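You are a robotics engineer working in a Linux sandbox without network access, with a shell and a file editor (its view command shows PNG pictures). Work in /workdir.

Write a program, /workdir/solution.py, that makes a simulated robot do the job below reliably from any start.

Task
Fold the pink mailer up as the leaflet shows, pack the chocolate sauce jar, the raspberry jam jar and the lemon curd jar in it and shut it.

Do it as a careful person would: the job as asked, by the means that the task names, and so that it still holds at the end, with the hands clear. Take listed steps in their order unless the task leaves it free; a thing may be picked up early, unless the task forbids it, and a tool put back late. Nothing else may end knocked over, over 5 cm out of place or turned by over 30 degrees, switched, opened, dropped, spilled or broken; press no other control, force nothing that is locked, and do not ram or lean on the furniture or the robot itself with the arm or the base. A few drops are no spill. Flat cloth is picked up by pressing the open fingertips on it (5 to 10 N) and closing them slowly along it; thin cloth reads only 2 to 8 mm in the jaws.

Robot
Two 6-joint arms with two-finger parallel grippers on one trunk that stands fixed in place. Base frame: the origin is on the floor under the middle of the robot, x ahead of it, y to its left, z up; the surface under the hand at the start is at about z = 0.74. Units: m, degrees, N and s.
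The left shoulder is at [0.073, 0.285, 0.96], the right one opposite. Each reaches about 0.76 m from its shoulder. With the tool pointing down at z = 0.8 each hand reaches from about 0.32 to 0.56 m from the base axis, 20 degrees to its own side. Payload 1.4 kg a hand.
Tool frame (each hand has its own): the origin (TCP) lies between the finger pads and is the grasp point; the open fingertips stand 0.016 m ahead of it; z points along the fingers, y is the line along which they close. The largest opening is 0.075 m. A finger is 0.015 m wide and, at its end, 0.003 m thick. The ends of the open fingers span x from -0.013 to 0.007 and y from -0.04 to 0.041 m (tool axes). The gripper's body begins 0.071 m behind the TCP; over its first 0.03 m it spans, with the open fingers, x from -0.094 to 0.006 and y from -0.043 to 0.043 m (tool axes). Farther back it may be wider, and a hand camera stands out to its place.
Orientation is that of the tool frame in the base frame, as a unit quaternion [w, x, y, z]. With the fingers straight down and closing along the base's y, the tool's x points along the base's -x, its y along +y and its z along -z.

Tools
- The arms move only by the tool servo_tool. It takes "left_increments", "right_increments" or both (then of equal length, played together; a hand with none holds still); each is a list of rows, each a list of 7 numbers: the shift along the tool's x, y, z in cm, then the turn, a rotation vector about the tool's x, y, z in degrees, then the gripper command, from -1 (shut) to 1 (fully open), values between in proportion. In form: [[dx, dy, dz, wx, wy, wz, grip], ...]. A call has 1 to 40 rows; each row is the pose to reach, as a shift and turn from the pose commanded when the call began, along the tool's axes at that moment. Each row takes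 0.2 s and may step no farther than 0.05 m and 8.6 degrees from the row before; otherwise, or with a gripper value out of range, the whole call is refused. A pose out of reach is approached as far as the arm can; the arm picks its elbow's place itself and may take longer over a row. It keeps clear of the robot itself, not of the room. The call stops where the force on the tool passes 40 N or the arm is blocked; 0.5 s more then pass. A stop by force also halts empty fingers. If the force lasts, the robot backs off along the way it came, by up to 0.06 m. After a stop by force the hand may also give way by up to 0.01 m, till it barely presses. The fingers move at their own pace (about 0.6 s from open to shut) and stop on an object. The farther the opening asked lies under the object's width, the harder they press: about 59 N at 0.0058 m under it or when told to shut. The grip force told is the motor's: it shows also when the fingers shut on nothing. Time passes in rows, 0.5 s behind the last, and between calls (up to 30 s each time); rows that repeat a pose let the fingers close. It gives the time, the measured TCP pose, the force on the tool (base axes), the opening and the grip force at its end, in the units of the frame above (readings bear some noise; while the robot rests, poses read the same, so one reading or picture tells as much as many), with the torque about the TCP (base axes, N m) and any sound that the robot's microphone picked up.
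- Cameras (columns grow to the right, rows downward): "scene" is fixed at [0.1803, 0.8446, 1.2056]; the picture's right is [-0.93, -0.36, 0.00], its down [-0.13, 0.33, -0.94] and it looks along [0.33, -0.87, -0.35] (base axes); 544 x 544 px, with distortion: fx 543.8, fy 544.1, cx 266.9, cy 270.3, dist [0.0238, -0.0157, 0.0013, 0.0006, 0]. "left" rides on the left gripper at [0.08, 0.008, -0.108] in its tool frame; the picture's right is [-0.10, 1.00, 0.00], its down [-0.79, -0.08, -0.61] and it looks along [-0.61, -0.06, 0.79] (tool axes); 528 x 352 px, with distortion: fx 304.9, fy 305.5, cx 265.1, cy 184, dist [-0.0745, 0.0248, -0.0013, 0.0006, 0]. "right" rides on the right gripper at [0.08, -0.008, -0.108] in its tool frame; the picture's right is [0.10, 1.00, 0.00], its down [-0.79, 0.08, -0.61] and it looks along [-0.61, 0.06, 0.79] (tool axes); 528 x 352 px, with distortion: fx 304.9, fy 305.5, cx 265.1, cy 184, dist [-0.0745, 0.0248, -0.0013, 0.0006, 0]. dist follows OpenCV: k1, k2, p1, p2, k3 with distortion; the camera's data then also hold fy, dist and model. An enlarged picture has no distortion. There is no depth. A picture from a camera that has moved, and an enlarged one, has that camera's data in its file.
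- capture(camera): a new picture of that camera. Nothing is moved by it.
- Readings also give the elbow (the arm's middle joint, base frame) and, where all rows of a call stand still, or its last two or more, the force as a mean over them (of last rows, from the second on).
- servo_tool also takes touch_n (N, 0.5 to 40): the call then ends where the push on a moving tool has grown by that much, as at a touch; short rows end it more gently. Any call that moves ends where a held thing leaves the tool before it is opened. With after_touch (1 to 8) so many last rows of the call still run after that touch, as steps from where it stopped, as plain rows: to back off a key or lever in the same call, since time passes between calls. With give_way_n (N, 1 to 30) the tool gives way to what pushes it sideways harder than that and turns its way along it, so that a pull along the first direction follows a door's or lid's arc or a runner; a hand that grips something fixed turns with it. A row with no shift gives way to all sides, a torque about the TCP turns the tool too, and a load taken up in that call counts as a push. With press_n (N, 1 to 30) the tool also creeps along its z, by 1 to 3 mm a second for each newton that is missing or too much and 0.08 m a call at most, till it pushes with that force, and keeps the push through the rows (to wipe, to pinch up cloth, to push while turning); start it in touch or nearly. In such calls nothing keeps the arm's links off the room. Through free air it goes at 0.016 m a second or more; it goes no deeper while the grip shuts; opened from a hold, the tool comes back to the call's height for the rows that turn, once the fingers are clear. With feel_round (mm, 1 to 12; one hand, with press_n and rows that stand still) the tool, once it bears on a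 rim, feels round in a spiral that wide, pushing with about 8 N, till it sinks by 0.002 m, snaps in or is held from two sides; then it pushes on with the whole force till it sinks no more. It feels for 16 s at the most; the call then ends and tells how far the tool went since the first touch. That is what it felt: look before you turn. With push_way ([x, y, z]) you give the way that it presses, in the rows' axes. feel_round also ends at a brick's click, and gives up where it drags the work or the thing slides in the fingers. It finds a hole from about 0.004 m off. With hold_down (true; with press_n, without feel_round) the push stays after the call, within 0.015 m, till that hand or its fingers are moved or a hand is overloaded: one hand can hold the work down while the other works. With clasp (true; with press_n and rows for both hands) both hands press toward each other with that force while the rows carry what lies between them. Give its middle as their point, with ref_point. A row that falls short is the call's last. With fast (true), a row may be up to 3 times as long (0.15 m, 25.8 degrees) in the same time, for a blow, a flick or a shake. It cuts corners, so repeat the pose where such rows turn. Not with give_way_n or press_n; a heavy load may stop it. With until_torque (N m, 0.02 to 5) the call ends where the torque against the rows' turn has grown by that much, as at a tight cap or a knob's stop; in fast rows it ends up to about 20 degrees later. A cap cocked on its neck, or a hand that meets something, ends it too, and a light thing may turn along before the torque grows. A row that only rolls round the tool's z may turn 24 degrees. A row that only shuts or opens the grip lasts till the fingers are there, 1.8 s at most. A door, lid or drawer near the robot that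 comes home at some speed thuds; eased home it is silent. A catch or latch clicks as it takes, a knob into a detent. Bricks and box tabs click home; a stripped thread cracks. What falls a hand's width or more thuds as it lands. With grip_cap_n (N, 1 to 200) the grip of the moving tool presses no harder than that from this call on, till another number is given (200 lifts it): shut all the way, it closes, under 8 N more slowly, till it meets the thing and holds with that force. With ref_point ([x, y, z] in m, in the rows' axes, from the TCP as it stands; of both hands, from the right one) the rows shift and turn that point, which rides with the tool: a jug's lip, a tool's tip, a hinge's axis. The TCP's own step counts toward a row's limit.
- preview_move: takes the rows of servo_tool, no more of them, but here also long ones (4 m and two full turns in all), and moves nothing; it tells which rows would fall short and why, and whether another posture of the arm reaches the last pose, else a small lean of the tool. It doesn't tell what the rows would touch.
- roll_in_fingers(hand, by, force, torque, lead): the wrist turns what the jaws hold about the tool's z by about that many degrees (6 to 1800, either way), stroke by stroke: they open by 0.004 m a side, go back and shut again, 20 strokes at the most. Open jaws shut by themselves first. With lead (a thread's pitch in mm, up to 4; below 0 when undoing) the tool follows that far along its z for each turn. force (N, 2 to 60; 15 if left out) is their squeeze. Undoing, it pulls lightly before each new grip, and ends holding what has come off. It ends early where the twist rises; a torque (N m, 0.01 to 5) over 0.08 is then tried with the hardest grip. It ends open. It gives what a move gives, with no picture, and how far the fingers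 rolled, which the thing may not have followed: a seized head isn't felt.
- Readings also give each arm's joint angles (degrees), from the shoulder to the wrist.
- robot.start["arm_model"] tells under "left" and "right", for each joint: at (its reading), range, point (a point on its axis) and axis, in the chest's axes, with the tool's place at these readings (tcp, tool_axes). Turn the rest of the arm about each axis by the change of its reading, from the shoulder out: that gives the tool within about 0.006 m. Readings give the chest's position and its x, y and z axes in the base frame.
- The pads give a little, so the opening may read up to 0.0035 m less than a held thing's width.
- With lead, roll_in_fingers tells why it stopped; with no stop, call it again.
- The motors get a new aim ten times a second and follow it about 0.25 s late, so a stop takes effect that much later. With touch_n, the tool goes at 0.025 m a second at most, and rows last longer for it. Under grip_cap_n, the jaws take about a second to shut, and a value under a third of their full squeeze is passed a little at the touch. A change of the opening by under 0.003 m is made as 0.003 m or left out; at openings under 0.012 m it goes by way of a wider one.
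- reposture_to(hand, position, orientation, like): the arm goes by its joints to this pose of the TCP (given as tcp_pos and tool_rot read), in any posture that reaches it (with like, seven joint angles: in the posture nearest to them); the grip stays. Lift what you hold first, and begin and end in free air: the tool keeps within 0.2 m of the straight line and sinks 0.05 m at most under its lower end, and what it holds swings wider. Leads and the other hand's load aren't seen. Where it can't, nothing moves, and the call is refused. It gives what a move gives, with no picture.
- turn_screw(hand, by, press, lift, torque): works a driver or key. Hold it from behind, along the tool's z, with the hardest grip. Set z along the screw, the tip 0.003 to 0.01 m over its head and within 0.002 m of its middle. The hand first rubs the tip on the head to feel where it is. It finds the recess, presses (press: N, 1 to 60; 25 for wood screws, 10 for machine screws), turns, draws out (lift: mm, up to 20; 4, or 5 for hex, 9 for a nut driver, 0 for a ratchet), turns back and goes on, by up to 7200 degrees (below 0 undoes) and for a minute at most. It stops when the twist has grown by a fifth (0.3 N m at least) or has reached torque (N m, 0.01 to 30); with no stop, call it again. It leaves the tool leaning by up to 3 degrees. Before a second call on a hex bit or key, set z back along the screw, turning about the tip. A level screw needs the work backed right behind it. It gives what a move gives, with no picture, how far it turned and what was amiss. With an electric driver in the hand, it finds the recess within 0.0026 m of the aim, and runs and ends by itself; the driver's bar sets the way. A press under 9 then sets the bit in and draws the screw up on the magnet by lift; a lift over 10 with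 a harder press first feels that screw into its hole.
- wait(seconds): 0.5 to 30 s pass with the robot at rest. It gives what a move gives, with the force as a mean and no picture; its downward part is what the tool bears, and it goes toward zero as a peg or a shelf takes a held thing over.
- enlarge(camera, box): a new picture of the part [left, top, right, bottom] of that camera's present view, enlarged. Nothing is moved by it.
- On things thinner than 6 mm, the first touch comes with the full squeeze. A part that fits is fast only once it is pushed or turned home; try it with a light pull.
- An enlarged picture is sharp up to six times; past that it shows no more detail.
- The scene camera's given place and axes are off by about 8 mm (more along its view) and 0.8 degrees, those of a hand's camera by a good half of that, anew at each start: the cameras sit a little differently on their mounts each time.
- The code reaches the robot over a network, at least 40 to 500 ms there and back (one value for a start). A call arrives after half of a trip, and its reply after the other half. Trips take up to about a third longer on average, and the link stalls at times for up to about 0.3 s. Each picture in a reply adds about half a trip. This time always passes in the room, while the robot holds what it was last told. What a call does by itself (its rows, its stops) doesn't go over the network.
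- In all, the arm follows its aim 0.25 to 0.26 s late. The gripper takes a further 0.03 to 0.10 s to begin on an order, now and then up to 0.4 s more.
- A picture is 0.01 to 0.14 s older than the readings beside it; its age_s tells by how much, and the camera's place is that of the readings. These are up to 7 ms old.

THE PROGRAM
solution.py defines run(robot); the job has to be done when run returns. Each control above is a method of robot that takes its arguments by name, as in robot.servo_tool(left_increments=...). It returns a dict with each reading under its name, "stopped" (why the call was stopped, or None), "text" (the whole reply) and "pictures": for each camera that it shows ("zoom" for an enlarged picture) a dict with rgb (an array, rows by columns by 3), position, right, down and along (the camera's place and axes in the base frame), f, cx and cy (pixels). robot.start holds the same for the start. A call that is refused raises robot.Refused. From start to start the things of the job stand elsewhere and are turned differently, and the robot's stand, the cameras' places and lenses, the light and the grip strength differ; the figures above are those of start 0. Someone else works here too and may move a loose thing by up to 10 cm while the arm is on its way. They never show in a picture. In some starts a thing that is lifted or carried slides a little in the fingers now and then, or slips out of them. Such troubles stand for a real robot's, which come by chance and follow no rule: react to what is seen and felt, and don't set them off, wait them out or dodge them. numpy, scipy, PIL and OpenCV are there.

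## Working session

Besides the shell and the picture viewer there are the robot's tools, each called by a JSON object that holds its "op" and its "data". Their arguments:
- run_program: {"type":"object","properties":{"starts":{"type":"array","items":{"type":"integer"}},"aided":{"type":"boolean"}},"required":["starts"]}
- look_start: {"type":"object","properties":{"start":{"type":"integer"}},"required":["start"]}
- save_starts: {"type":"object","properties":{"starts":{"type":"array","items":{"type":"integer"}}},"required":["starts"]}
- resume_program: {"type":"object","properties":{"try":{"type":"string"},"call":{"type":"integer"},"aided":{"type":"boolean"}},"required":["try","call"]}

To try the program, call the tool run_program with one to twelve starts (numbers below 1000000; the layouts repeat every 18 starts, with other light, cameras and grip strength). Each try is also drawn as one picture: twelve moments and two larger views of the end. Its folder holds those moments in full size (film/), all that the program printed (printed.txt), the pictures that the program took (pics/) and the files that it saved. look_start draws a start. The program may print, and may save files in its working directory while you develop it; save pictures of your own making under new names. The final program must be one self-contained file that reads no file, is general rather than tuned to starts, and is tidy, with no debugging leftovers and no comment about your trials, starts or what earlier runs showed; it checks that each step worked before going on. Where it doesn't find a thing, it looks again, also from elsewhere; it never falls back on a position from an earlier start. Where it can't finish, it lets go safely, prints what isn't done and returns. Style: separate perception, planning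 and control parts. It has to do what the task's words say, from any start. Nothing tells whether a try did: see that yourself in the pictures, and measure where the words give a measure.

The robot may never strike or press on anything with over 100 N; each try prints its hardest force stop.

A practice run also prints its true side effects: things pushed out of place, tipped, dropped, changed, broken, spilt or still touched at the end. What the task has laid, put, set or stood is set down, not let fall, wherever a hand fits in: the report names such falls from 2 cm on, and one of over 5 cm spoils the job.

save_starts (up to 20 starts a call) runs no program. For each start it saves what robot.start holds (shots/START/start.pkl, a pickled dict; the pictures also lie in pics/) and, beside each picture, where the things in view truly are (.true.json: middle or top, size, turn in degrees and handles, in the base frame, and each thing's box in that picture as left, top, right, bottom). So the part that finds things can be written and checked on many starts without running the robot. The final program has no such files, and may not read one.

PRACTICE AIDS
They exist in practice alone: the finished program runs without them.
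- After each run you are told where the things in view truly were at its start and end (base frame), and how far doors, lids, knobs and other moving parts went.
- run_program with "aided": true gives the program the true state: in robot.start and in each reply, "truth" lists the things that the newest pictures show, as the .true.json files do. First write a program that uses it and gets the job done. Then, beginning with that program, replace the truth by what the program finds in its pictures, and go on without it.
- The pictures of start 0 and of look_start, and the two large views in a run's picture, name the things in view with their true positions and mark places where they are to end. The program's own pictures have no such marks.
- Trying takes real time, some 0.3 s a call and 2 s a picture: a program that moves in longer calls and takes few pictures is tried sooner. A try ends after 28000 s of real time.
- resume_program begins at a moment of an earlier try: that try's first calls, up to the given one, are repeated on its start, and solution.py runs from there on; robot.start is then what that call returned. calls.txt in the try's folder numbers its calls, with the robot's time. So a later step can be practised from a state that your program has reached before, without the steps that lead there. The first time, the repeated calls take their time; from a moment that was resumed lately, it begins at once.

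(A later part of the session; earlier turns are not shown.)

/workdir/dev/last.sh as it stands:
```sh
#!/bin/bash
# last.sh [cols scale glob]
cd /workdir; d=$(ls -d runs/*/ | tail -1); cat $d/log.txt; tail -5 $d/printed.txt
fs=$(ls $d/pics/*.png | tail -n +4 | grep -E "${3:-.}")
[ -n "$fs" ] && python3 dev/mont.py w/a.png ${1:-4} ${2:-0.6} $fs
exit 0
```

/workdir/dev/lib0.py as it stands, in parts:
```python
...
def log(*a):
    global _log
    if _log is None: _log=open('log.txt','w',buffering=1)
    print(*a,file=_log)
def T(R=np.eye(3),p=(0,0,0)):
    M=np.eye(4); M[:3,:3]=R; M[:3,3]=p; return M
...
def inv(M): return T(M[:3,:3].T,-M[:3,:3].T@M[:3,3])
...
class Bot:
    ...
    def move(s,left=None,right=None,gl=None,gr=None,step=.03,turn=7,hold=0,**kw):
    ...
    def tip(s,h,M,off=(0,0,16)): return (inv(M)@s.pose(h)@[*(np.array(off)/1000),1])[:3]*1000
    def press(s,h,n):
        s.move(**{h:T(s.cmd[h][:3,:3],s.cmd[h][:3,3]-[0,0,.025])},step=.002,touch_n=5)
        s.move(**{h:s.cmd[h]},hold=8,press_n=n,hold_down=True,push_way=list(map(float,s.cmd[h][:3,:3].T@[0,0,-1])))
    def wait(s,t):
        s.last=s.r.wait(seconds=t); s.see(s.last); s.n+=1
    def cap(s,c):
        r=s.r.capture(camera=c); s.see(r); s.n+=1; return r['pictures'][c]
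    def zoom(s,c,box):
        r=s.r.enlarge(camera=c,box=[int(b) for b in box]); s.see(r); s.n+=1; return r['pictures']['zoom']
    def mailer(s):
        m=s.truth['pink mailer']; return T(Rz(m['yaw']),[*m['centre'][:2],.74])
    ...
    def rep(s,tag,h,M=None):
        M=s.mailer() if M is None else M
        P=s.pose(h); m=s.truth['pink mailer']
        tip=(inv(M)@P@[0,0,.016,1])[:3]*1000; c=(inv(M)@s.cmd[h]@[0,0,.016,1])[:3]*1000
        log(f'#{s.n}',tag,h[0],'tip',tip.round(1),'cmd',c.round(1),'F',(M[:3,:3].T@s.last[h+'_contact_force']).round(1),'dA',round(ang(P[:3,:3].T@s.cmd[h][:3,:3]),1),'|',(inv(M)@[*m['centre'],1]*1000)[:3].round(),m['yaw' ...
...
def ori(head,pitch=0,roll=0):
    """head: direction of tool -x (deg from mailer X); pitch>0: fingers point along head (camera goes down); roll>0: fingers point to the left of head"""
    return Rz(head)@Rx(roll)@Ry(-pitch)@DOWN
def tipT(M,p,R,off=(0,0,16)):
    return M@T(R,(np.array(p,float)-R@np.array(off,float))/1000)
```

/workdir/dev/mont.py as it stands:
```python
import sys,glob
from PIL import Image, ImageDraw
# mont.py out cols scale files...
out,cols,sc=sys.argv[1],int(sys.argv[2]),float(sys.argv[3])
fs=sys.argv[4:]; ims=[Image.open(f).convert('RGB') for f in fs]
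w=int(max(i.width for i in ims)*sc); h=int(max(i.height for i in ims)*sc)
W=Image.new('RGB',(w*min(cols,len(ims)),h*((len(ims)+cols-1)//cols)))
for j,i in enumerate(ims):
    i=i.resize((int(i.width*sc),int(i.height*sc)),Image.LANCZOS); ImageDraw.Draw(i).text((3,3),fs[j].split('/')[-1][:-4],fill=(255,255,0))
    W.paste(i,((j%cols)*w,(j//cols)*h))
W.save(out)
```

{"op": "resume_program", "data": {"try": "009_start11", "call": 14, "aided": true}}

```text
start 11: the program ran to its end; ended at 133 s after 42 calls; force stops 0; side effects: mailer is still touched; picture: runs/010_start11/film.png
truly, at the start (base frame, m): pink mailer middle [0.348, 0.031, 0.741], turned -81.0 degrees; chocolate sauce jar middle [0.43, -0.247, 0.759], turned -38.0 degrees; pink mailer inside top [0.352, 0.032, 0.743], turned -81.0 degrees; raspberry jam jar middle [0.458, 0.316, 0.759], turned -17.0 degrees; lemon curd jar middle [0.513, -0.184, 0.759], turned 174.0 degrees; pink mailer left outer wall middle [0.327, 0.165, 0.741], turned to -0.0 degrees (shut 90.0, open 0.0); pink mailer left wall top middle [0.322, 0.199, 0.741], turned to 0.0 degrees (shut 90.0, open 0.0); pink mailer left back ear middle [0.414, 0.169, 0.741], turned to 0.0 degrees (shut 90.0, open 0.0); pink mailer left inner wall middle [0.316, 0.233, 0.741], turned to 0.0 degrees (shut 90.0, open 0.0); pink mailer left front ear middle [0.243, 0.141, 0.741], turned to -0.0 degrees (shut 90.0, open 0.0); pink mailer back wall middle [0.436, 0.045, 0.741], turned to -0.0 degrees (shut 90.0, open 0.0); pink mailer left lid wing middle [0.503, 0.173, 0.741], turned to 0.0 degrees (shut 90.0, open 0.0); pink mailer front wall middle [0.262, 0.018, 0.741], turned to 0.0 degrees (shut 90.0, open 0.0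); pink mailer lid middle [0.521, 0.059, 0.741], turned to -0.0 degrees (shut 90.0, open 0.0); pink mailer right back ear middle [0.454, -0.078, 0.741], turned to 0.0 degrees (shut 90.0, open 0.0); pink mailer tuck flap middle [0.602, 0.072, 0.741], turned to -0.0 degrees (shut 90.0, open 0.0)
truly, at the end (base frame, m): pink mailer middle [0.351, 0.036, 0.741], turned -81.0 degrees; pink mailer inside top [0.355, 0.037, 0.743], turned -81.0 degrees; raspberry jam jar middle [0.458, 0.316, 0.759], turned -17.0 degrees; lemon curd jar middle [0.513, -0.184, 0.759], turned 174.0 degrees; pink mailer front wall middle [0.264, 0.022, 0.742], turned to 0.0 degrees (shut 90.0, open 0.0); pink mailer back wall middle [0.438, 0.05, 0.741], turned to 0.0 degrees (shut 90.0, open 0.0); pink mailer right outer wall middle [0.372, -0.097, 0.742], turned to 0.0 degrees (shut 90.0, open 0.0); pink mailer right front ear middle [0.285, -0.101, 0.742], turned to 0.0 degrees (shut 90.0, open 0.0); pink mailer right back ear middle [0.456, -0.074, 0.742], turned to 0.0 degrees (shut 90.0, open 0.0); pink mailer left wall top middle [0.324, 0.204, 0.742], turned to -0.2 degrees (shut 90.0, open 0.0); pink mailer left inner wall middle [0.319, 0.238, 0.742], turned to -0.1 degrees (shut 90.0, open 0.0); pink mailer right wall top middle [0.378, -0.132, 0.742], turned to -0.0 degrees (shut 90.0, open 0.0); pink mailer left outer wall middle [0.33, 0.169, 0.742], turned to 0.1 degrees (shut 90.0, open 0.0); pink mailer left front ear middle [0.246, 0.146, 0.742], turned to 0.0 degrees (shut 90.0, open 0.0); pink mailer left back ear middle [0.417, 0.173, 0.742], turned to 0.0 degrees (shut 90.0, open 0.0); pink mailer right inner wall middle [0.383, -0.165, 0.742], turned to -0.0 degrees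 (shut 90.0, open 0.0)
truly, parts that move: pink mailer left outer wall turns from 90 (shut) to 0 (open) degrees: -0 at the start, -0 to 6.7 on the way, 0.1 at the end; pink mailer left wall top turns from 90 (shut) to 0 (open) degrees: 0 at the start, -0.2 to 5.2 on the way, -0.2 at the end; pink mailer left back ear turns from 90 (shut) to 0 (open) degrees: 0 at the start, 0 to 0 on the way, 0 at the end; pink mailer left inner wall turns from 90 (shut) to 0 (open) degrees: 0 at the start, -0.1 to 4.7 on the way, -0.1 at the end; pink mailer left front ear turns from 90 (shut) to 0 (open) degrees: -0 at the start, -0 to -0 on the way, 0 at the end; pink mailer back wall turns from 90 (shut) to 0 (open) degrees: -0 at the start, -0 to -0 on the way, 0 at the end; pink mailer left lid wing turns from 90 (shut) to 0 (open) degrees: 0 at the start, 0 to 0 on the way, 0 at the end; pink mailer front wall turns from 90 (shut) to 0 (open) degrees: 0 at the start, 0 to 0 on the way, 0 at the end
```

```bash
/workdir/dev/last.sh 4 0.6
```

```text
#1 arc22 l tip [-212.9   -0.6   43.7] cmd [-211.6   -1.    43.8] F [ 0.2 -1.5 -0.4] dA 0.6 | [0. 0. 1.] -81.0 0 
#2 arc30 l tip [-204.5   -1.    56.2] cmd [-204.5   -1.    58.5] F [ 0.2 -0.1 -0.7] dA 0.2 | [0. 0. 1.] -81.0 0 
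#3 arc40 l tip [-192.3   -0.2   74.6] cmd [-192.8   -1.    75.2] F [-1.6  0.3  0.2] dA 0.4 | [0. 0. 1.] -81.0 0 
#4 rel l tip [-226.5   -0.1   84.9] cmd [-226.   -1.   86.] F [-0.  -0.7  0.5] dA 0.3 | [0. 0. 1.] -81.0 0 
#5 w l tip [-226.5    0.1   84.9] cmd [-226.   -1.   86.] F [ 0.6 -0.1  0.3] dA 0.3 | [0. 0. 1.] -81.0 0 
edge 0.9188216958210016 124.72111971782606
#7 arc18 l tip [-208.9   -0.6   30.4] cmd [-206.5   -1.1   33.9] F [-0.3  1.4 -0.8] dA 0.3 | [-0.  0.  1.] -81.0 0 
#8 arc28 l tip [-200.2    0.1   49.4] cmd [-199.    -1.1   51.5] F [-0.4  1.  -1.2] dA 0.2 | [-0.  0.  1.] -81.0 0 
#9 arc38 l tip [-190.2   -0.9   65.9] cmd [-188.6   -1.1   67.6] F [-0.5  1.2 -0.3] dA 0.2 | [-0.  0.  1.] -81.0 0 
#10 arc48 l tip [-177.2   -1.2   79.5] cmd [-175.6   -1.1   81.5] F [ 0.1 -0.  -0.5] dA 0.3 | [-0.  0.  1.] -81.0 0 
#11 arc58 l tip [-161.7   -0.8   90.9] cmd [-160.3   -1.1   93. ] F [-0.7  0.7 -0.6] dA 0.3 | [-0.  0.  1.] -81.0 0 
#13 rel l tip [-246.3   -1.    39.6] cmd [-247.1   -1.1   38.8] F [-0.7 -0.9  1.9] dA 0.2 | [-0.  0.  1.] -81.0 0 
#14 w l tip [-246.8   -0.9   39.6] cmd [-247.1   -1.1   38.8] F [ 1.  -0.9 -0.5] dA 0.2 | [-0.  0.  1.] -81.0 0 
edge 0.9116028580525875 125.70868205789681
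#16 arc18 l tip [-209.2   -0.7   31.2] cmd [-207.5   -1.1   34.2] F [ 0.4  0.5 -0.6] dA 0.3 | [-0.  0.  1.] -81.0 0 
#17 arc28 l tip [-201.5   -0.6   50.5] cmd [-199.9   -1.1   52. ] F [-0.7  0.7 -0.3] dA 0.3 | [-0.  0.  1.] -81.0 0 
#18 arc38 l tip [-190.5   -1.4   66.8] cmd [-189.4   -1.1   68.2] F [-0.5 -0.  -0.5] dA 0.3 | [-0.  0.  1.] -81.0 0 
#19 arc48 l tip [-177.2   -1.6   79.8] cmd [-176.2   -1.1   82.3] F [-0.3  0.1 -1.2] dA 0.3 | [-0.  0.  1.] -81.0 0 
#20 arc58 l tip [-162.2   -1.3   91.6] cmd [-160.8   -1.1   93.9] F [-0.6  0.2 -0.9] dA 0.4 | [-0.  0.  1.] -81.0 0 
#21 arc68 l tip [-145.    -0.4  100.8] cmd [-143.6   -1.1  102.6] F [-1.5  2.1 -0.8] dA 0.4 | [-0.  0.  1.] -81.0 0 
#22 arc78 l tip [-126.4   -0.6  106.9] cmd [-125.2   -1.1  108.3] F [0.2 0.5 0. ] dA 0.2 | [-0.  0.  1.] -81.0 0 
#23 arc88 l tip [-107.1   -0.5  109.4] cmd [-106.    -1.1  110.6] F [-1.3  0.9  0.2] dA 0.4 | [-0.  0.  1.] -81.0 0 
#25 rel l tip [-205.6   -1.9  106.5] cmd [-207.2   -1.3  106.1] F [ 0.7 -1.  -0.1] dA 0.4 | [0. 0. 1.] -81.0 0 
#26 w l tip [-205.8   -1.8  106.5] cmd [-207.2   -1.3  106.1] F [0.3 0.2 0.7] dA 0.3 | [0. 0. 1.] -81.0 0 
edge 0.9116028580525875 125.70868205789681
#28 arc18 l tip [-207.9   -1.3   31.4] cmd [-206.3   -1.3   34.2] F [-0.8  0.7 -1.1] dA 0.3 | [0. 0. 1.] -81.0 0 
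#29 arc28 l tip [-200.3    0.    49.4] cmd [-198.8   -1.3   51.9] F [-1.5 -0.8 -1. ] dA 0.2 | [0. 0. 1.] -81.0 0 
#30 arc38 l tip [-189.4   -1.1   66.2] cmd [-188.3   -1.3   68.1] F [-0.8 -0.6  0.4] dA 0.2 | [0. 0. 1.] -81.0 0 
#31 arc48 l tip [-175.7   -1.    80.3] cmd [-175.2   -1.3   82.2] F [-1.4  2.8 -1.4] dA 0.3 | [0. 0. 1.] -81.0 0 
#32 arc58 l tip [-161.2   -1.9   92.6] cmd [-160.    -2.3   93.9] F [-0.2  0.2 -0.6] dA 0.2 | [0. 0. 1.] -81.0 0 
#33 arc68 l tip [-144.7   -1.7  101.3] cmd [-142.8   -2.3  102.6] F [ 0.8 -1.3  1.2] dA 0.4 | [0. 0. 1.] -81.0 0 
#34 arc78 l tip [-126.    -1.   107.7] cmd [-124.4   -2.3  108.3] F [-1.   0.5 -1.6] dA 0.1 | [0. 0. 1.] -81.0 0 
#35 arc88 l tip [-106.6   -1.4  110. ] cmd [-105.2   -2.3  110.6] F [-1.   0.5 -1.8] dA 0.4 | [0. 0. 1.] -81.0 0 
#36 arc98 l tip [-86.9  -1.5 110.4] cmd [-85.9  -2.3 109.6] F [-0.5  0.2  0.3] dA 0.4 | [0. 0. 1.] -81.0 0 
#37 arc108 l tip [-67.3  -1.5 107.1] cmd [-67.1  -2.3 105.3] F [-1.5 -0.2  0. ] dA 0.4 | [0. 0. 1.] -81.0 0 
#39 rel l tip [-166.    -3.3  133.4] cmd [-164.7   -2.3  135.9] F [ 0.9 -0.3  0. ] dA 0.4 | [0. 0. 1.] -81.0 0 
#40 w l tip [-166.    -3.2  133.4] cmd [-164.7   -2.3  135.9] F [0.3 0.5 0.1] dA 0.4 | [0. 0. 1.] -81.0 0 
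#41 w l tip [-165.2   -3.   133.9] cmd [-163.7   -2.4  135.9] F [-0.3 -0.8 -0.7] dA 0.4 | [0. 0. 1.] -81.0 0 
```

```bash
cd /workdir; cat > solution.py <<'E'
import sys; sys.path.insert(0,'/workdir/dev')
from lib0 import *
def run(robot):
    b=Bot(robot,pickle.load(open('/workdir/runs/009_start11/state.pkl','rb'))); M=b.mailer()
    def arc(a,r,roll=10): return tipT(M,[-103-r*np.cos(np.radians(a)),0,r*np.sin(np.radians(a))],ori(90,0,-roll))
    for a,r in((15,108),(20,106),(26,104),(32,102),(40,100),(48,96),(56,92),(64,88),(72,84),(80,80)):
        b.move(left=arc(a,r),step=.004); b.rep(f'arc{a}','left')
        if a in(32,56,80): b.zoom('scene',[200,200,480,480])
    b.move(left=arc(70,160),step=.004); b.rep('rel','left')
    b.wait(5); b.rep('w','left')
    b.wait(30); b.rep('w','left')
    b.zoom('scene',[200,200,480,480])
    pickle.dump((b.cmd,b.grip),open('state.pkl','wb'))
E
```

```text
(no output)
```

{"op": "resume_program", "data": {"try": "009_start11", "call": 14, "aided": true}}

```text
start 11: the program ran to its end; ended at 78 s after 17 calls; force stops 0; side effects: mailer is still touched; picture: runs/011_start11/film.png
truly, at the start (base frame, m): pink mailer middle [0.348, 0.031, 0.741], turned -81.0 degrees; chocolate sauce jar middle [0.43, -0.247, 0.759], turned -38.0 degrees; pink mailer inside top [0.352, 0.032, 0.743], turned -81.0 degrees; raspberry jam jar middle [0.458, 0.316, 0.759], turned -17.0 degrees; lemon curd jar middle [0.513, -0.184, 0.759], turned 174.0 degrees; pink mailer left outer wall middle [0.327, 0.165, 0.741], turned to -0.0 degrees (shut 90.0, open 0.0); pink mailer left wall top middle [0.322, 0.199, 0.741], turned to 0.0 degrees (shut 90.0, open 0.0); pink mailer left back ear middle [0.414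, 0.169, 0.741], turned to 0.0 degrees (shut 90.0, open 0.0); pink mailer left inner wall middle [0.316, 0.233, 0.741], turned to 0.0 degrees (shut 90.0, open 0.0); pink mailer left front ear middle [0.243, 0.141, 0.741], turned to -0.0 degrees (shut 90.0, open 0.0); pink mailer back wall middle [0.436, 0.045, 0.741], turned to -0.0 degrees (shut 90.0, open 0.0); pink mailer left lid wing middle [0.503, 0.173, 0.741], turned to 0.0 degrees (shut 90.0, open 0.0); pink mailer front wall middle [0.262, 0.018, 0.741], turned to 0.0 degrees (shut 90.0, open 0.0); pink mailer lid middle [0.521, 0.059, 0.741], turned to -0.0 degrees (shut 90.0, open 0.0); pink mailer right back ear middle [0.454, -0.078, 0.741], turned to 0.0 degrees (shut 90.0, open 0.0); pink mailer tuck flap middle [0.602, 0.072, 0.741], turned to -0.0 degrees (shut 90.0, open 0.0)
truly, at the end (base frame, m): pink mailer middle [0.35, 0.034, 0.741], turned -81.0 degrees; pink mailer inside top [0.354, 0.035, 0.743], turned -81.0 degrees; raspberry jam jar middle [0.458, 0.316, 0.759], turned -17.0 degrees; lemon curd jar middle [0.513, -0.184, 0.759], turned 174.0 degrees; pink mailer front wall middle [0.264, 0.02, 0.742], turned to 0.0 degrees (shut 90.0, open 0.0); pink mailer back wall middle [0.437, 0.048, 0.741], turned to 0.0 degrees (shut 90.0, open 0.0); pink mailer right outer wall middle [0.372, -0.099, 0.742], turned to 0.0 degrees (shut 90.0, open 0.0); pink mailer right front ear middle [0.284, -0.103, 0.742], turned to 0.0 degrees (shut 90.0, open 0.0); pink mailer right back ear middle [0.456, -0.075, 0.742], turned to 0.0 degrees (shut 90.0, open 0.0); pink mailer right wall top middle [0.377, -0.133, 0.742], turned to -0.0 degrees (shut 90.0, open 0.0); pink mailer left wall top middle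 [0.323, 0.202, 0.742], turned to -0.7 degrees (shut 90.0, open 0.0); pink mailer left outer wall middle [0.329, 0.168, 0.742], turned to 0.8 degrees (shut 90.0, open 0.0); pink mailer left inner wall middle [0.318, 0.236, 0.742], turned to -0.9 degrees (shut 90.0, open 0.0); pink mailer left front ear middle [0.245, 0.144, 0.742], turned to 0.0 degrees (shut 90.0, open 0.0); pink mailer right inner wall middle [0.382, -0.167, 0.742], turned to -0.0 degrees (shut 90.0, open 0.0); pink mailer left back ear middle [0.416, 0.171, 0.742], turned to 0.0 degrees (shut 90.0, open 0.0)
truly, parts that move: pink mailer left outer wall turns from 90 (shut) to 0 (open) degrees: -0 at the start, -0 to 6.7 on the way, 0.8 at the end; pink mailer left wall top turns from 90 (shut) to 0 (open) degrees: 0 at the start, -0.8 to 9.8 on the way, -0.7 at the end; pink mailer left back ear turns from 90 (shut) to 0 (open) degrees: 0 at the start, 0 to 0 on the way, 0 at the end; pink mailer left inner wall turns from 90 (shut) to 0 (open) degrees: 0 at the start, -1 to 9.6 on the way, -0.9 at the end; pink mailer left front ear turns from 90 (shut) to 0 (open) degrees: -0 at the start, -0 to -0 on the way, 0 at the end; pink mailer back wall turns from 90 (shut) to 0 (open) degrees: -0 at the start, -0 to -0 on the way, 0 at the end; pink mailer left lid wing turns from 90 (shut) to 0 (open) degrees: 0 at the start, 0 to 0 on the way, 0 at the end; pink mailer front wall turns from 90 (shut) to 0 (open) degrees: 0 at the start, 0 to 0 on the way, 0 at the end
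```

```bash
/workdir/dev/last.sh 4 0.6
```

```text
#1 arc15 l tip [-229.8   -1.7   25.2] cmd [-207.5   -1.    28. ] F [-6.1 -1.4  0.3] dA 4.8 | [0. 0. 1.] -81.0 0 liw:6 lwt:6 low:5
#2 arc20 l tip [-227.5   -2.    31.4] cmd [-202.8   -1.    36.3] F [-5.9  0.1  0.3] dA 5.4 | [0. 0. 1.] -81.0 0 liw:10 lwt:10 low:4
#3 arc26 l tip [-202.5   -4.9   43.5] cmd [-196.6   -1.    45.6] F [-2.1 -1.5  0.9] dA 1.6 | [0. 0. 1.] -81.0 0 liw:-1 lwt:-1 low:1
#4 arc32 l tip [-192.4   -1.    50.6] cmd [-189.7   -1.    54.1] F [-0.5 -0.2  0. ] dA 0.6 | [0. 0. 1.] -81.0 0 liw:-1 lwt:-1 low:1
#6 arc40 l tip [-182.7   -1.4   60.7] cmd [-179.8   -1.    64.3] F [-1.1  0.2 -0.7] dA 0.5 | [0. 0. 1.] -81.0 0 lwt:-1 liw:-1 low:1
#7 arc48 l tip [-170.3   -0.4   68.8] cmd [-167.4   -1.    71.3] F [-0.4 -0.1 -0.5] dA 0.3 | [0. 0. 1.] -81.0 0 lwt:-1 liw:-1 low:1
#8 arc56 l tip [-155.7   -0.    75.3] cmd [-154.6   -1.    76.3] F [-0.8 -0.4 -0.5] dA 0.3 | [0. 0. 1.] -81.0 0 lwt:-1 low:1 liw:-1
#10 arc64 l tip [-142.6   -0.1   79.4] cmd [-141.7   -1.    79.1] F [-0.3  0.2 -0.7] dA 0.6 | [0. 0. 1.] -81.0 0 low:1 lwt:-1 liw:-1
#11 arc72 l tip [-129.4   -1.1   80.5] cmd [-129.1   -1.    79.9] F [-0.9 -1.2  1.3] dA 0.6 | [0. 0. 1.] -81.0 0 low:1 lwt:-1 liw:-1
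#12 arc80 l tip [-117.9   -1.7   79. ] cmd [-117.    -1.    78.8] F [ 0.4 -1.2  0.1] dA 0.4 | [0. 0. 1.] -81.0 0 low:1 lwt:-1 liw:-1
#14 rel l tip [-158.8   -1.3  147.6] cmd [-157.9   -1.   150.4] F [ 0.   0.8 -0.7] dA 0.3 | [0. 0. 1.] -81.0 0 lwt:-1 low:1 liw:-1
#15 w l tip [-157.8   -1.4  147.6] cmd [-156.9   -1.1  150.4] F [0.6 0.8 0.1] dA 0.4 | [-0.  0.  1.] -81.0 0 lwt:-1 low:1 liw:-1
#16 w l tip [-157.8   -1.1  148. ] cmd [-156.9   -1.1  150.4] F [-0.8  0.5 -0.7] dA 0.3 | [-0.  0.  1.] -81.0 0 lwt:-1 low:1 liw:-1
```

View /workdir/w/a.png

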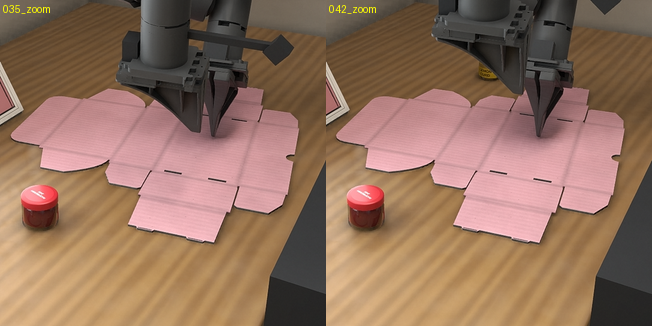

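```bash
cd /workdir
cat > solution.py <<'E'
import sys; sys.path.insert(0,'/workdir/dev')
from lib0 import *
def run(robot):
    b=Bot(robot); M=b.mailer()
    RR=ori(180,30); RL=ori(90,0,-10); off=(0,37.5,16)
    b.move(left=tipT(M,[-245,0,120],RL,off),right=tipT(M,[40,0,120],RR),gl=1,gr=-1)
    b.move(left=tipT(M,[-245,0,12],RL,off),right=tipT(M,[40,0,12],RR),step=.015)
    b.press('right',18); b.rep('press','right')
    pre=14
    b.move(left=tipT(M,[-245,0,-8],RL,off),step=.002,touch_n=5)
    z0=b.tip('left',M,off)[2]; log(z0)
    b.move(left=tipT(M,[-233+pre,0,z0],RL,off),step=.003,hold=2); b.rep('in','left')
    b.cap('left')
    def arc(a,r): return tipT(M,[-103-r*np.cos(np.radians(a)),0,z0+r*np.sin(np.radians(a))],RL,off)
    for a,r in((5,116),(10,116),(15,115),(20,114),(26,112),(32,110),(40,108),(48,105),(56,102),(64,100)):
        b.move(left=arc(a,r),step=.003); b.rep(f'arc{a}','left')
        if b.truth['left inner wall']['centre'][2]<.744 and a>5: break
    b.zoom('scene',[200,200,480,480])
    pickle.dump((b.cmd,b.grip),open('state.pkl','wb'))
E
```

```text
(no output)
```

{"op": "run_program", "data": {"starts": [11], "aided": true}}

```text
start 11: the program ran to its end; ended at 31 s after 18 calls; force stops 0; side effects: mailer is still touched; picture: runs/012_start11/film.png
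truly, at the start (base frame, m): pink mailer middle [0.348, 0.031, 0.741], turned -81.0 degrees; chocolate sauce jar middle [0.43, -0.247, 0.759], turned -38.0 degrees; pink mailer inside top [0.352, 0.032, 0.743], turned -81.0 degrees; raspberry jam jar middle [0.458, 0.316, 0.759], turned -17.0 degrees; lemon curd jar middle [0.513, -0.184, 0.759], turned 174.0 degrees; pink mailer left outer wall middle [0.327, 0.165, 0.741], turned to -0.0 degrees (shut 90.0, open 0.0); pink mailer left wall top middle [0.322, 0.199, 0.741], turned to 0.0 degrees (shut 90.0, open 0.0); pink mailer left back ear middle [0.414, 0.169, 0.741], turned to 0.0 degrees (shut 90.0, open 0.0); pink mailer left inner wall middle [0.316, 0.233, 0.741], turned to 0.0 degrees (shut 90.0, open 0.0); pink mailer left front ear middle [0.243, 0.141, 0.741], turned to -0.0 degrees (shut 90.0, open 0.0); pink mailer back wall middle [0.436, 0.045, 0.741], turned to -0.0 degrees (shut 90.0, open 0.0); pink mailer left lid wing middle [0.503, 0.173, 0.741], turned to 0.0 degrees (shut 90.0, open 0.0); pink mailer front wall middle [0.262, 0.018, 0.741], turned to 0.0 degrees (shut 90.0, open 0.0); pink mailer lid middle [0.521, 0.059, 0.741], turned to -0.0 degrees (shut 90.0, open 0.0); pink mailer right back ear middle [0.454, -0.078, 0.741], turned to 0.0 degrees (shut 90.0, open 0.0); pink mailer tuck flap middle [0.602, 0.072, 0.741], turned to -0.0 degrees (shut 90.0, open 0.0)
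truly, at the end (base frame, m): pink mailer middle [0.349, 0.033, 0.741], turned -81.0 degrees; pink mailer inside top [0.353, 0.033, 0.743], turned -81.0 degrees; raspberry jam jar middle [0.458, 0.316, 0.759], turned -17.0 degrees; lemon curd jar middle [0.513, -0.184, 0.759], turned 174.0 degrees; pink mailer right outer wall middle [0.371, -0.101, 0.742], turned to 0.0 degrees (shut 90.0, open 0.0); pink mailer front wall middle [0.263, 0.019, 0.742], turned to 0.0 degrees (shut 90.0, open 0.0); pink mailer back wall middle [0.436, 0.047, 0.741], turned to 0.0 degrees (shut 90.0, open 0.0); pink mailer left outer wall middle [0.328, 0.166, 0.741], turned to 0.0 degrees (shut 90.0, open 0.0); pink mailer right front ear middle [0.284, -0.105, 0.742], turned to 0.0 degrees (shut 90.0, open 0.0); pink mailer right back ear middle [0.455, -0.077, 0.742], turned to 0.0 degrees (shut 90.0, open 0.0); pink mailer right wall top middle [0.376, -0.135, 0.742], turned to -0.0 degrees (shut 90.0, open 0.0); pink mailer left wall top middle [0.322, 0.2, 0.742], turned to 4.9 degrees (shut 90.0, open 0.0); pink mailer left front ear middle [0.244, 0.142, 0.742], turned to -0.0 degrees (shut 90.0, open 0.0); pink mailer left back ear middle [0.415, 0.17, 0.742], turned to 0.0 degrees (shut 90.0, open 0.0); pink mailer left inner wall middle [0.317, 0.234, 0.744], turned to -1.6 degrees (shut 90.0, open 0.0); pink mailer right inner wall middle [0.382, -0.169, 0.742], turned to -0.0 degrees (shut 90.0, open 0.0)
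truly, parts that move: pink mailer left outer wall turns from 90 (shut) to 0 (open) degrees: -0 at the start, -0 to 10.6 on the way, 0 at the end; pink mailer left wall top turns from 90 (shut) to 0 (open) degrees: 0 at the start, 0 to 17 on the way, 4.9 at the end; pink mailer left back ear turns from 90 (shut) to 0 (open) degrees: 0 at the start, 0 to 0 on the way, 0 at the end; pink mailer left inner wall turns from 90 (shut) to 0 (open) degrees: 0 at the start, -1.6 to 14.5 on the way, -1.6 at the end; pink mailer left front ear turns from 90 (shut) to 0 (open) degrees: -0 at the start, -0 to -0 on the way, -0 at the end; pink mailer back wall turns from 90 (shut) to 0 (open) degrees: -0 at the start, -0 to -0 on the way, 0 at the end; pink mailer left lid wing turns from 90 (shut) to 0 (open) degrees: 0 at the start, 0 to 0 on the way, 0 at the end; pink mailer front wall turns from 90 (shut) to 0 (open) degrees: 0 at the start, 0 to 0 on the way, 0 at the end
```

```bash
/workdir/dev/last.sh 4 0.6
```

```text
#4 press r tip [38.9 -1.2  3.1] cmd [40.9 -1.5  4.7] F [ 6.  -5.1 15.7] dA 1.8 | [0. 0. 1.] -81.0 0 
-0.11582329269048744
#6 in l tip [-194.6   -1.9    4.3] cmd [-181.2   -1.1    6.4] F [-3.6 -0.2  1. ] dA 2.6 | [0. 0. 1.] -81.0 0 
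#8 arc5 l tip [-194.3   -1.9   11. ] cmd [-180.8   -1.1   16.5] F [-2.7  1.5 -0.5] dA 2.9 | [0. 0. 1.] -81.0 0 lwt:1 low:2
#9 arc10 l tip [-193.7   -2.1   21.4] cmd [-179.5   -1.1   26.5] F [-2.1  1.  -1.1] dA 2.9 | [0. 0. 1.] -81.0 0 liw:2 lwt:3 low:5
#10 arc15 l tip [-191.4   -1.9   30.7] cmd [-176.3   -1.1   36.2] F [-3.1  1.2  0. ] dA 3.3 | [0. 0. 1.] -81.0 0 liw:5 lwt:6 low:6
#11 arc20 l tip [-189.1   -2.    39.1] cmd [-172.4   -1.1   45.4] F [-2.3  1.2 -0.6] dA 3.6 | [0. 0. 1.] -81.0 0 liw:8 lwt:8 low:8
#12 arc26 l tip [-183.7   -2.    50.6] cmd [-165.9   -1.1   55.5] F [-3.6  1.5  0.2] dA 3.9 | [0. 0. 1.] -81.0 0 liw:11 lwt:12 low:10
#13 arc32 l tip [-177.4   -2.1   59.5] cmd [-158.5   -1.1   64.7] F [-5.3 -0.2  0. ] dA 4.3 | [0. 0. 1.] -81.0 0 liw:14 lwt:17 low:11
#14 arc40 l tip [-152.3   -3.1   72.3] cmd [-148.    -1.1   75.8] F [ 0.3  0.5 -0.9] dA 1.0 | [0. 0. 1.] -81.0 0 lwt:5 liw:-2
#15 arc48 l tip [-137.8   -1.    81.2] cmd [-135.5   -1.1   84.4] F [-0.3  0.5 -0.5] dA 0.5 | [0. 0. 1.] -81.0 0 lwt:5 liw:-2
#16 arc56 l tip [-123.4   -0.5   89.6] cmd [-122.3   -1.1   91. ] F [ 0.1 -1.8 -0.8] dA 0.2 | [0. 0. 1.] -81.0 0 lwt:5 liw:-2
#17 arc64 l tip [-108.4   -0.7   95.7] cmd [-108.1   -1.3   96.3] F [0.9 0.6 0.1] dA 0.4 | [0. 0. 1.] -81.0 0 lwt:5 liw:-2
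```

```bash
cd /workdir
cat > solution.py <<'E'
import sys; sys.path.insert(0,'/workdir/dev')
from lib0 import *
def run(robot):
    b=Bot(robot); M=b.mailer()
    A=(0,-37.5,16); B=(0,37.5,16); X=-35
    R=lambda r: ori(0,0,r)
    b.move(left=tipT(M,[X,-128,100],R(8),A),gl=1)
    b.move(left=tipT(M,[X,-128,12],R(8),A),step=.015)
    b.move(left=tipT(M,[X,-128,-8],R(8),A),step=.002,touch_n=5)
    z0=b.tip('left',M,A)[2]; log(z0)
    def rep(t): b.rep(t,'left'); log('      A',b.tip('left',M,A).round(1),'B',b.tip('left',M,B).round(1),'w',b.last['left_gripper_width'],b.last['left_grasp_force'])
    b.move(left=tipT(M,[X,-113,z0],R(8),A),step=.003,hold=2); rep('in')
    b.cap('left')
    y=b.tip('left',M,A)[1]
    b.move(left=tipT(M,[X,y+2,z0-.5],R(2),A),turn=1.5); rep('level')
    pb=b.tip('left',M,B)
    b.move(left=tipT(M,[X,pb[1],z0+3-12],R(0),B),step=.002); rep('press')
    b.move(gl=.8,hold=4,grip_cap_n=8); rep('close')
    b.cap('left')
    for r in(5,10,15,20,30,40,50):
        b.move(left=tipT(M,[X,pb[1],z0+3-15],R(-r),B),turn=2.5); rep(f'roll{r}')
        if r in(20,50): b.cap('left')
    b.move(left=tipT(M,[X,pb[1],z0+3-15],R(-35),B),turn=2.5); rep(f'back')
    b.move(gl=1,hold=2); rep('open')
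    b.move(left=tipT(M,[X,pb[1]-15,40],R(-35),B),step=.01); rep('up')
    b.wait(10); rep('w')
    b.cap('scene')
    pickle.dump((b.cmd,b.grip),open('state.pkl','wb'))
E
```

```text
(no output)
```

{"op": "run_program", "data": {"starts": [14], "aided": true}}

```text
start 14: the program ran to its end; ended at 41 s after 23 calls; force stops 0; side effects: none; picture: runs/013_start14/film.png
truly, at the start (base frame, m): pink mailer middle [0.387, 0.033, 0.741], turned -104.0 degrees; chocolate sauce jar middle [0.583, -0.331, 0.759], turned 115.0 degrees; pink mailer inside top [0.391, 0.032, 0.743], turned -104.0 degrees; raspberry jam jar middle [0.507, 0.206, 0.759], turned 16.0 degrees; lemon curd jar middle [0.492, -0.293, 0.759], turned 2.0 degrees; pink mailer left front ear middle [0.332, 0.175, 0.741], turned to -0.0 degrees (shut 90.0, open 0.0); pink mailer front wall middle [0.302, 0.054, 0.741], turned to 0.0 degrees (shut 90.0, open 0.0); pink mailer left outer wall middle [0.419, 0.164, 0.741], turned to -0.0 degrees (shut 90.0, open 0.0); pink mailer left wall top middle [0.427, 0.198, 0.741], turned to 0.0 degrees (shut 90.0, open 0.0); pink mailer left inner wall middle [0.435, 0.232, 0.741], turned to 0.0 degrees (shut 90.0, open 0.0); pink mailer left back ear middle [0.501, 0.134, 0.741], turned to 0.0 degrees (shut 90.0, open 0.0); pink mailer back wall middle [0.473, 0.012, 0.741], turned to -0.0 degrees (shut 90.0, open 0.0); pink mailer right front ear middle [0.274, -0.068, 0.741], turned to -0.0 degrees (shut 90.0, open 0.0); pink mailer right outer wall middle [0.356, -0.098, 0.741], turned to -0.0 degrees (shut 90.0, open 0.0); pink mailer right wall top middle [0.348, -0.132, 0.741], turned to 0.0 degrees (shut 90.0,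 open 0.0); pink mailer left lid wing middle [0.584, 0.104, 0.741], turned to 0.0 degrees (shut 90.0, open 0.0)
truly, at the end (base frame, m): pink mailer middle [0.395, 0.032, 0.742], turned -101.0 degrees; chocolate sauce jar middle [0.583, -0.331, 0.759], turned 115.0 degrees; pink mailer inside top [0.399, 0.031, 0.743], turned -101.0 degrees; raspberry jam jar middle [0.516, 0.204, 0.759], turned 19.0 degrees; lemon curd jar middle [0.492, -0.293, 0.759], turned 2.0 degrees; pink mailer front wall middle [0.309, 0.048, 0.742], turned to 0.4 degrees (shut 90.0, open 0.0); pink mailer left front ear middle [0.333, 0.17, 0.742], turned to 0.0 degrees (shut 90.0, open 0.0); pink mailer left outer wall middle [0.42, 0.164, 0.742], turned to 0.0 degrees (shut 90.0, open 0.0); pink mailer left wall top middle [0.426, 0.199, 0.742], turned to 0.0 degrees (shut 90.0, open 0.0); pink mailer left inner wall middle [0.433, 0.232, 0.742], turned to -0.0 degrees (shut 90.0, open 0.0); pink mailer right front ear middle [0.287, -0.075, 0.742], turned to -0.0 degrees (shut 90.0, open 0.0); pink mailer back wall middle [0.482, 0.016, 0.742], turned to -0.0 degrees (shut 90.0, open 0.0); pink mailer left back ear middle [0.503, 0.139, 0.742], turned to 0.0 degrees (shut 90.0, open 0.0); pink mailer right outer wall middle [0.37, -0.101, 0.742], turned to 0.1 degrees (shut 90.0, open 0.0); pink mailer right wall top middle [0.364, -0.135, 0.742], turned to -0.0 degrees (shut 90.0, open 0.0); pink mailer right back ear middle [0.457, -0.107, 0.742], turned to 0.0 degrees (shut 90.0, open 0.0)
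truly, parts that move: pink mailer left front ear turns from 90 (shut) to 0 (open) degrees: -0 at the start, -0 to -0 on the way, 0 at the end; pink mailer front wall turns from 90 (shut) to 0 (open) degrees: 0 at the start, 0 to 0.4 on the way, 0.4 at the end; pink mailer left outer wall turns from 90 (shut) to 0 (open) degrees: -0 at the start, -0 to 0.3 on the way, 0 at the end; pink mailer left wall top turns from 90 (shut) to 0 (open) degrees: 0 at the start, 0 to 0 on the way, 0 at the end; pink mailer left inner wall turns from 90 (shut) to 0 (open) degrees: 0 at the start, 0 to 0 on the way, -0 at the end; pink mailer left back ear turns from 90 (shut) to 0 (open) degrees: 0 at the start, 0 to 0 on the way, 0 at the end; pink mailer back wall turns from 90 (shut) to 0 (open) degrees: -0 at the start, -0 to -0 on the way, -0 at the end; pink mailer right front ear turns from 90 (shut) to 0 (open) degrees: -0 at the start, -0 to -0 on the way, -0 at the end
```

```bash
/workdir/dev/last.sh 4 0.6 left
```

```text
2.0437611649650953
#4 in l tip [-36.3 -83.6   7. ] cmd [-36.4 -79.4   7.3] F [-0.  -0.8  0.3] dA 0.5 | [0. 0. 2.] -103.0 0 
      A [ -35.1 -117.3    2. ] B [-34.5 -43.   12.1] w 0.075 0.1
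#6 level l tip [-35.9 -83.9   4.9] cmd [-36.2 -82.3   2.9] F [-0.7 -2.1  2.8] dA 0.4 | [0. 0. 1.] -103.0 0 
      A [ -34.6 -116.9    3.4] B [-34.6 -41.9   6.4] w 0.0749 0.1
#7 press l tip [-35.8 -83.9   4.6] cmd [-36.2 -83.9  -7. ] F [ 0.3 -2.4  8.4] dA 0.9 | [0. 0. 1.] -103.0 0 
      A [ -34.7 -116.9    4.2] B [-34.5 -41.9   5. ] w 0.0748 0.0
#8 close l tip [-35.4 -80.9   4.5] cmd [-36.5 -82.9  -7. ] F [-0.3 -2.4  7.9] dA 1.2 | [0. 0. 1.] -103.0 0 
      A [ -34.1 -114.9    3.9] B [-33.9 -39.9   5.1] w 0.0684 0.1
#10 roll5 l tip [-35.9 -80.9   6. ] cmd [-36.5 -82.8  -6.7] F [ 0.1 -1.7  7.6] dA 1.3 | [0. 0. 1.] -103.0 0 
      A [ -34.5 -114.8    8.6] B [-34.5 -39.9   3.5] w 0.0684 0.3
#11 roll10 l tip [-36.2 -80.8   9. ] cmd [-36.4 -82.3  -3.4] F [ 0.2 -1.6  6. ] dA 1.0 | [0. 0. 1.] -103.0 0 
      A [ -34.8 -114.4   15. ] B [-34.8 -40.3   3. ] w 0.0685 0.0
#12 roll15 l tip [-36.8 -80.6  11.4] cmd [-36.4 -81.6  -0.3] F [-0.3 -1.9  5.4] dA 1.4 | [0. 0. 1.] -103.0 0 
      A [ -35.6 -113.5   20.3] B [-35.3 -40.7   2.4] w 0.0685 0.0
#13 roll20 l tip [-36.8 -80.2  13.5] cmd [-36.4 -80.7   2.9] F [-1.4 -3.   5.1] dA 1.0 | [0. 0. 1.] -103.0 0 
      A [ -35.4 -112.1   25.9] B [-35.4 -41.3   1.1] w 0.0685 0.0
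#15 roll30 l tip [-37.6 -77.7  18.1] cmd [-36.4 -77.9   8.8] F [0.2 0.3 3.8] dA 1.0 | [0. 0. 1.] -103.0 0 
      A [ -36.2 -106.9   36.5] B [-36.3 -41.5  -0.2] w 0.0685 0.2
   > ['left hand OOR: row 4 (row 4: joint 4 at its end (1 is at the shoulder); short by 0.004 m and 3.0 degrees)']
#16 roll40 l tip [-38.2 -73.4  17.8] cmd [-38.2 -73.4  17.8] F [-3.  -8.2 11.5] dA 0.0 | [0. 0. 1.] -100.0 0 
      A [-26.9 -86.1  36.9] B [-27.3 -21.6  -1.2] w 0.0677 0.1
   > ['left hand OOR: row 2 (row 2: joint 4 at its end (1 is at the shoulder); short by 0.002 m and 4.0 degrees)']
#17 roll50 l tip [-38.1 -73.3  17.6] cmd [-46.9 -85.   18.8] F [-3.9 -8.9 12.4] dA 19.5 | [0. 0. 1.] -100.0 0 
      A [-26.7 -86.   36.7] B [-27.5 -21.5  -1.4] w 0.0675 0.1
#19 back l tip [-36.7 -79.5  14.1] cmd [-39.6 -82.1  11.6] F [1.9 3.  6.9] dA 15.2 | [-0.  0.  1.] -101.0 0 
      A [ -32.7 -105.2   26.9] B [-31.8 -34.6   1.4] w 0.0685 0.1
#20 open l tip [-37.5 -80.5  16.7] cmd [-39.6 -82.1  11.6] F [1.1 1.2 0.5] dA 15.1 | [-0.  0.  1.] -101.0 0 
      A [ -33.3 -106.2   29.4] B [-32.6 -35.7   3.9] w 0.0746 0.0
#21 up l tip [ -44.  -111.5   44.7] cmd [-39.  -93.7  61.5] F [ 0.5  1.9 -0.7] dA 12.8 | [-0.  0.  2.] -101.0 0 
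      A [ -39.3 -140.4   58.9] B [-38.8 -71.   30.5] w 0.0746 0.1
#22 w l tip [ -44.1 -111.7   44.6] cmd [-39.  -93.7  61.5] F [ 0.  -0.1  0.2] dA 12.7 | [-0.  0.  2.] -101.0 0 
      A [ -39.3 -140.6   58.8] B [-38.9 -71.2  30.4] w 0.0746 0.1
```

View /workdir/w/a.png

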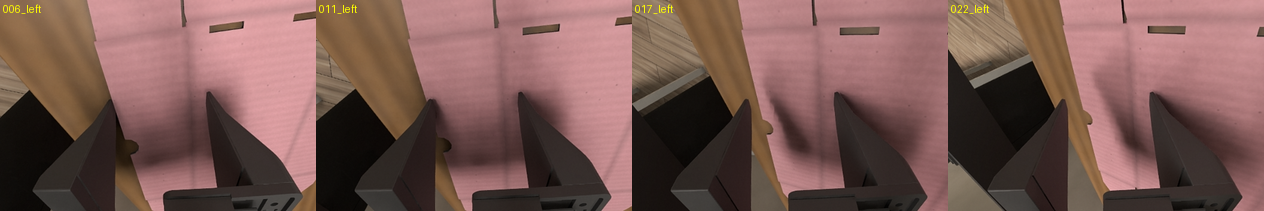

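```bash
cd /workdir; cat > solution.py <<'E'
import sys; sys.path.insert(0,'/workdir/dev')
from lib0 import *
def run(robot):
    b=Bot(robot); M=b.mailer()
    A=(0,-37.5,16); B=(0,37.5,16); X=-35
    R=lambda r: ori(0,20,r)
    b.move(left=tipT(M,[X,-128,100],R(8),A),gl=1)
    b.move(left=tipT(M,[X,-128,12],R(8),A),step=.015)
    b.move(left=tipT(M,[X,-128,-8],R(8),A),step=.002,touch_n=5)
    z0=b.tip('left',M,A)[2]; log(z0)
    mom=lambda: (M[:3,:3].T@b.last['left_moment'])[0]
    def rep(t):
        w=b.last['left_gripper_width']*500
        b.rep(t,'left'); log('      A',b.tip('left',M,(0,-w,16)).round(1),'B',b.tip('left',M,(0,w,16)).round(1),'w',b.last['left_gripper_width'],b.last['left_grasp_force'],'Mx %.2f'%mom())
    b.move(left=tipT(M,[X,-114,z0],R(8),A),step=.003,hold=2); rep('in')
    y=b.tip('left',M,A)[1]
    b.move(left=tipT(M,[X,y,z0-18],R(8),A),step=.002); rep('press')
    for r in np.arange(7,-4,-1.):
        b.move(left=tipT(M,[X,y,z0-18],R(r),A)); rep(f'level{r}')
        if mom()>0: break
    b.move(gl=.8,hold=4,grip_cap_n=8); rep('close')
    b.cap('left')
    pb=(inv(M)@b.cmd['left']@[0,.0375,.016,1])[:3]*1000
    for r in(0,3,6,10,15,20,30,40):
        b.move(left=tipT(M,pb-[0,0,r*.15],R(-r),B),turn=2.5); rep(f'roll{r}')
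        if r in(20,40): b.cap('left')
    b.move(left=tipT(M,pb,R(-25),B),turn=2.5); rep(f'back')
    b.move(gl=1,hold=2); rep('open')
    b.move(left=tipT(M,[X,pb[1]-15,40],R(-25),B),step=.01); rep('up')
    b.wait(10); rep('w')
    pickle.dump((b.cmd,b.grip),open('state.pkl','wb'))
E
```

```text
(no output)
```

{"op": "run_program", "data": {"starts": [14], "aided": true}}

```text
start 14: the program ran to its end; ended at 49 s after 25 calls; force stops 0; side effects: none; picture: runs/014_start14/film.png
truly, at the start (base frame, m): pink mailer middle [0.387, 0.033, 0.741], turned -104.0 degrees; chocolate sauce jar middle [0.583, -0.331, 0.759], turned 115.0 degrees; pink mailer inside top [0.391, 0.032, 0.743], turned -104.0 degrees; raspberry jam jar middle [0.507, 0.206, 0.759], turned 16.0 degrees; lemon curd jar middle [0.492, -0.293, 0.759], turned 2.0 degrees; pink mailer left front ear middle [0.332, 0.175, 0.741], turned to -0.0 degrees (shut 90.0, open 0.0); pink mailer front wall middle [0.302, 0.054, 0.741], turned to 0.0 degrees (shut 90.0, open 0.0); pink mailer left outer wall middle [0.419, 0.164, 0.741], turned to -0.0 degrees (shut 90.0, open 0.0); pink mailer left wall top middle [0.427, 0.198, 0.741], turned to 0.0 degrees (shut 90.0, open 0.0); pink mailer left inner wall middle [0.435, 0.232, 0.741], turned to 0.0 degrees (shut 90.0, open 0.0); pink mailer left back ear middle [0.501, 0.134, 0.741], turned to 0.0 degrees (shut 90.0, open 0.0); pink mailer back wall middle [0.473, 0.012, 0.741], turned to -0.0 degrees (shut 90.0, open 0.0); pink mailer right front ear middle [0.274, -0.068, 0.741], turned to -0.0 degrees (shut 90.0, open 0.0); pink mailer right outer wall middle [0.356, -0.098, 0.741], turned to -0.0 degrees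 (shut 90.0, open 0.0); pink mailer right wall top middle [0.348, -0.132, 0.741], turned to 0.0 degrees (shut 90.0, open 0.0); pink mailer left lid wing middle [0.584, 0.104, 0.741], turned to 0.0 degrees (shut 90.0, open 0.0)
truly, at the end (base frame, m): pink mailer middle [0.394, 0.029, 0.742], turned -103.0 degrees; pink mailer inside top [0.398, 0.028, 0.743], turned -103.0 degrees; raspberry jam jar middle [0.51, 0.205, 0.759], turned 17.0 degrees; lemon curd jar middle [0.492, -0.293, 0.759], turned 2.0 degrees; pink mailer front wall middle [0.308, 0.049, 0.742], turned to 0.2 degrees (shut 90.0, open 0.0); pink mailer left front ear middle [0.337, 0.17, 0.742], turned to 0.2 degrees (shut 90.0, open 0.0); pink mailer left outer wall middle [0.424, 0.161, 0.742], turned to 0.0 degrees (shut 90.0, open 0.0); pink mailer left wall top middle [0.431, 0.195, 0.742], turned to -0.0 degrees (shut 90.0, open 0.0); pink mailer left inner wall middle [0.439, 0.228, 0.742], turned to -0.0 degrees (shut 90.0, open 0.0); pink mailer right front ear middle [0.282, -0.073, 0.742], turned to 0.3 degrees (shut 90.0, open 0.0); pink mailer back wall middle [0.48, 0.01, 0.742], turned to -0.0 degrees (shut 90.0, open 0.0); pink mailer left back ear middle [0.506, 0.132, 0.742], turned to 0.0 degrees (shut 90.0, open 0.0); pink mailer right outer wall middle [0.364, -0.102, 0.742], turned to 0.2 degrees (shut 90.0, open 0.0); pink mailer right wall top middle [0.357, -0.136, 0.742], turned to -0.0 degrees (shut 90.0, open 0.0); pink mailer right back ear middle [0.451, -0.112, 0.742], turned to 0.2 degrees (shut 90.0, open 0.0); pink mailer lid middle [0.564, -0.009, 0.742], turned to -0.0 degrees (shut 90.0, open 0.0)
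truly, parts that move: pink mailer left front ear turns from 90 (shut) to 0 (open) degrees: -0 at the start, -0 to 0.2 on the way, 0.2 at the end; pink mailer front wall turns from 90 (shut) to 0 (open) degrees: 0 at the start, 0 to 12.2 on the way, 0.2 at the end; pink mailer left outer wall turns from 90 (shut) to 0 (open) degrees: -0 at the start, -0 to 0.2 on the way, 0 at the end; pink mailer left wall top turns from 90 (shut) to 0 (open) degrees: 0 at the start, 0 to 0 on the way, -0 at the end; pink mailer left inner wall turns from 90 (shut) to 0 (open) degrees: 0 at the start, 0 to 0 on the way, -0 at the end; pink mailer left back ear turns from 90 (shut) to 0 (open) degrees: 0 at the start, 0 to 0 on the way, 0 at the end; pink mailer back wall turns from 90 (shut) to 0 (open) degrees: -0 at the start, -0 to -0 on the way, -0 at the end; pink mailer right front ear turns from 90 (shut) to 0 (open) degrees: -0 at the start, -0 to 0.3 on the way, 0.3 at the end
```

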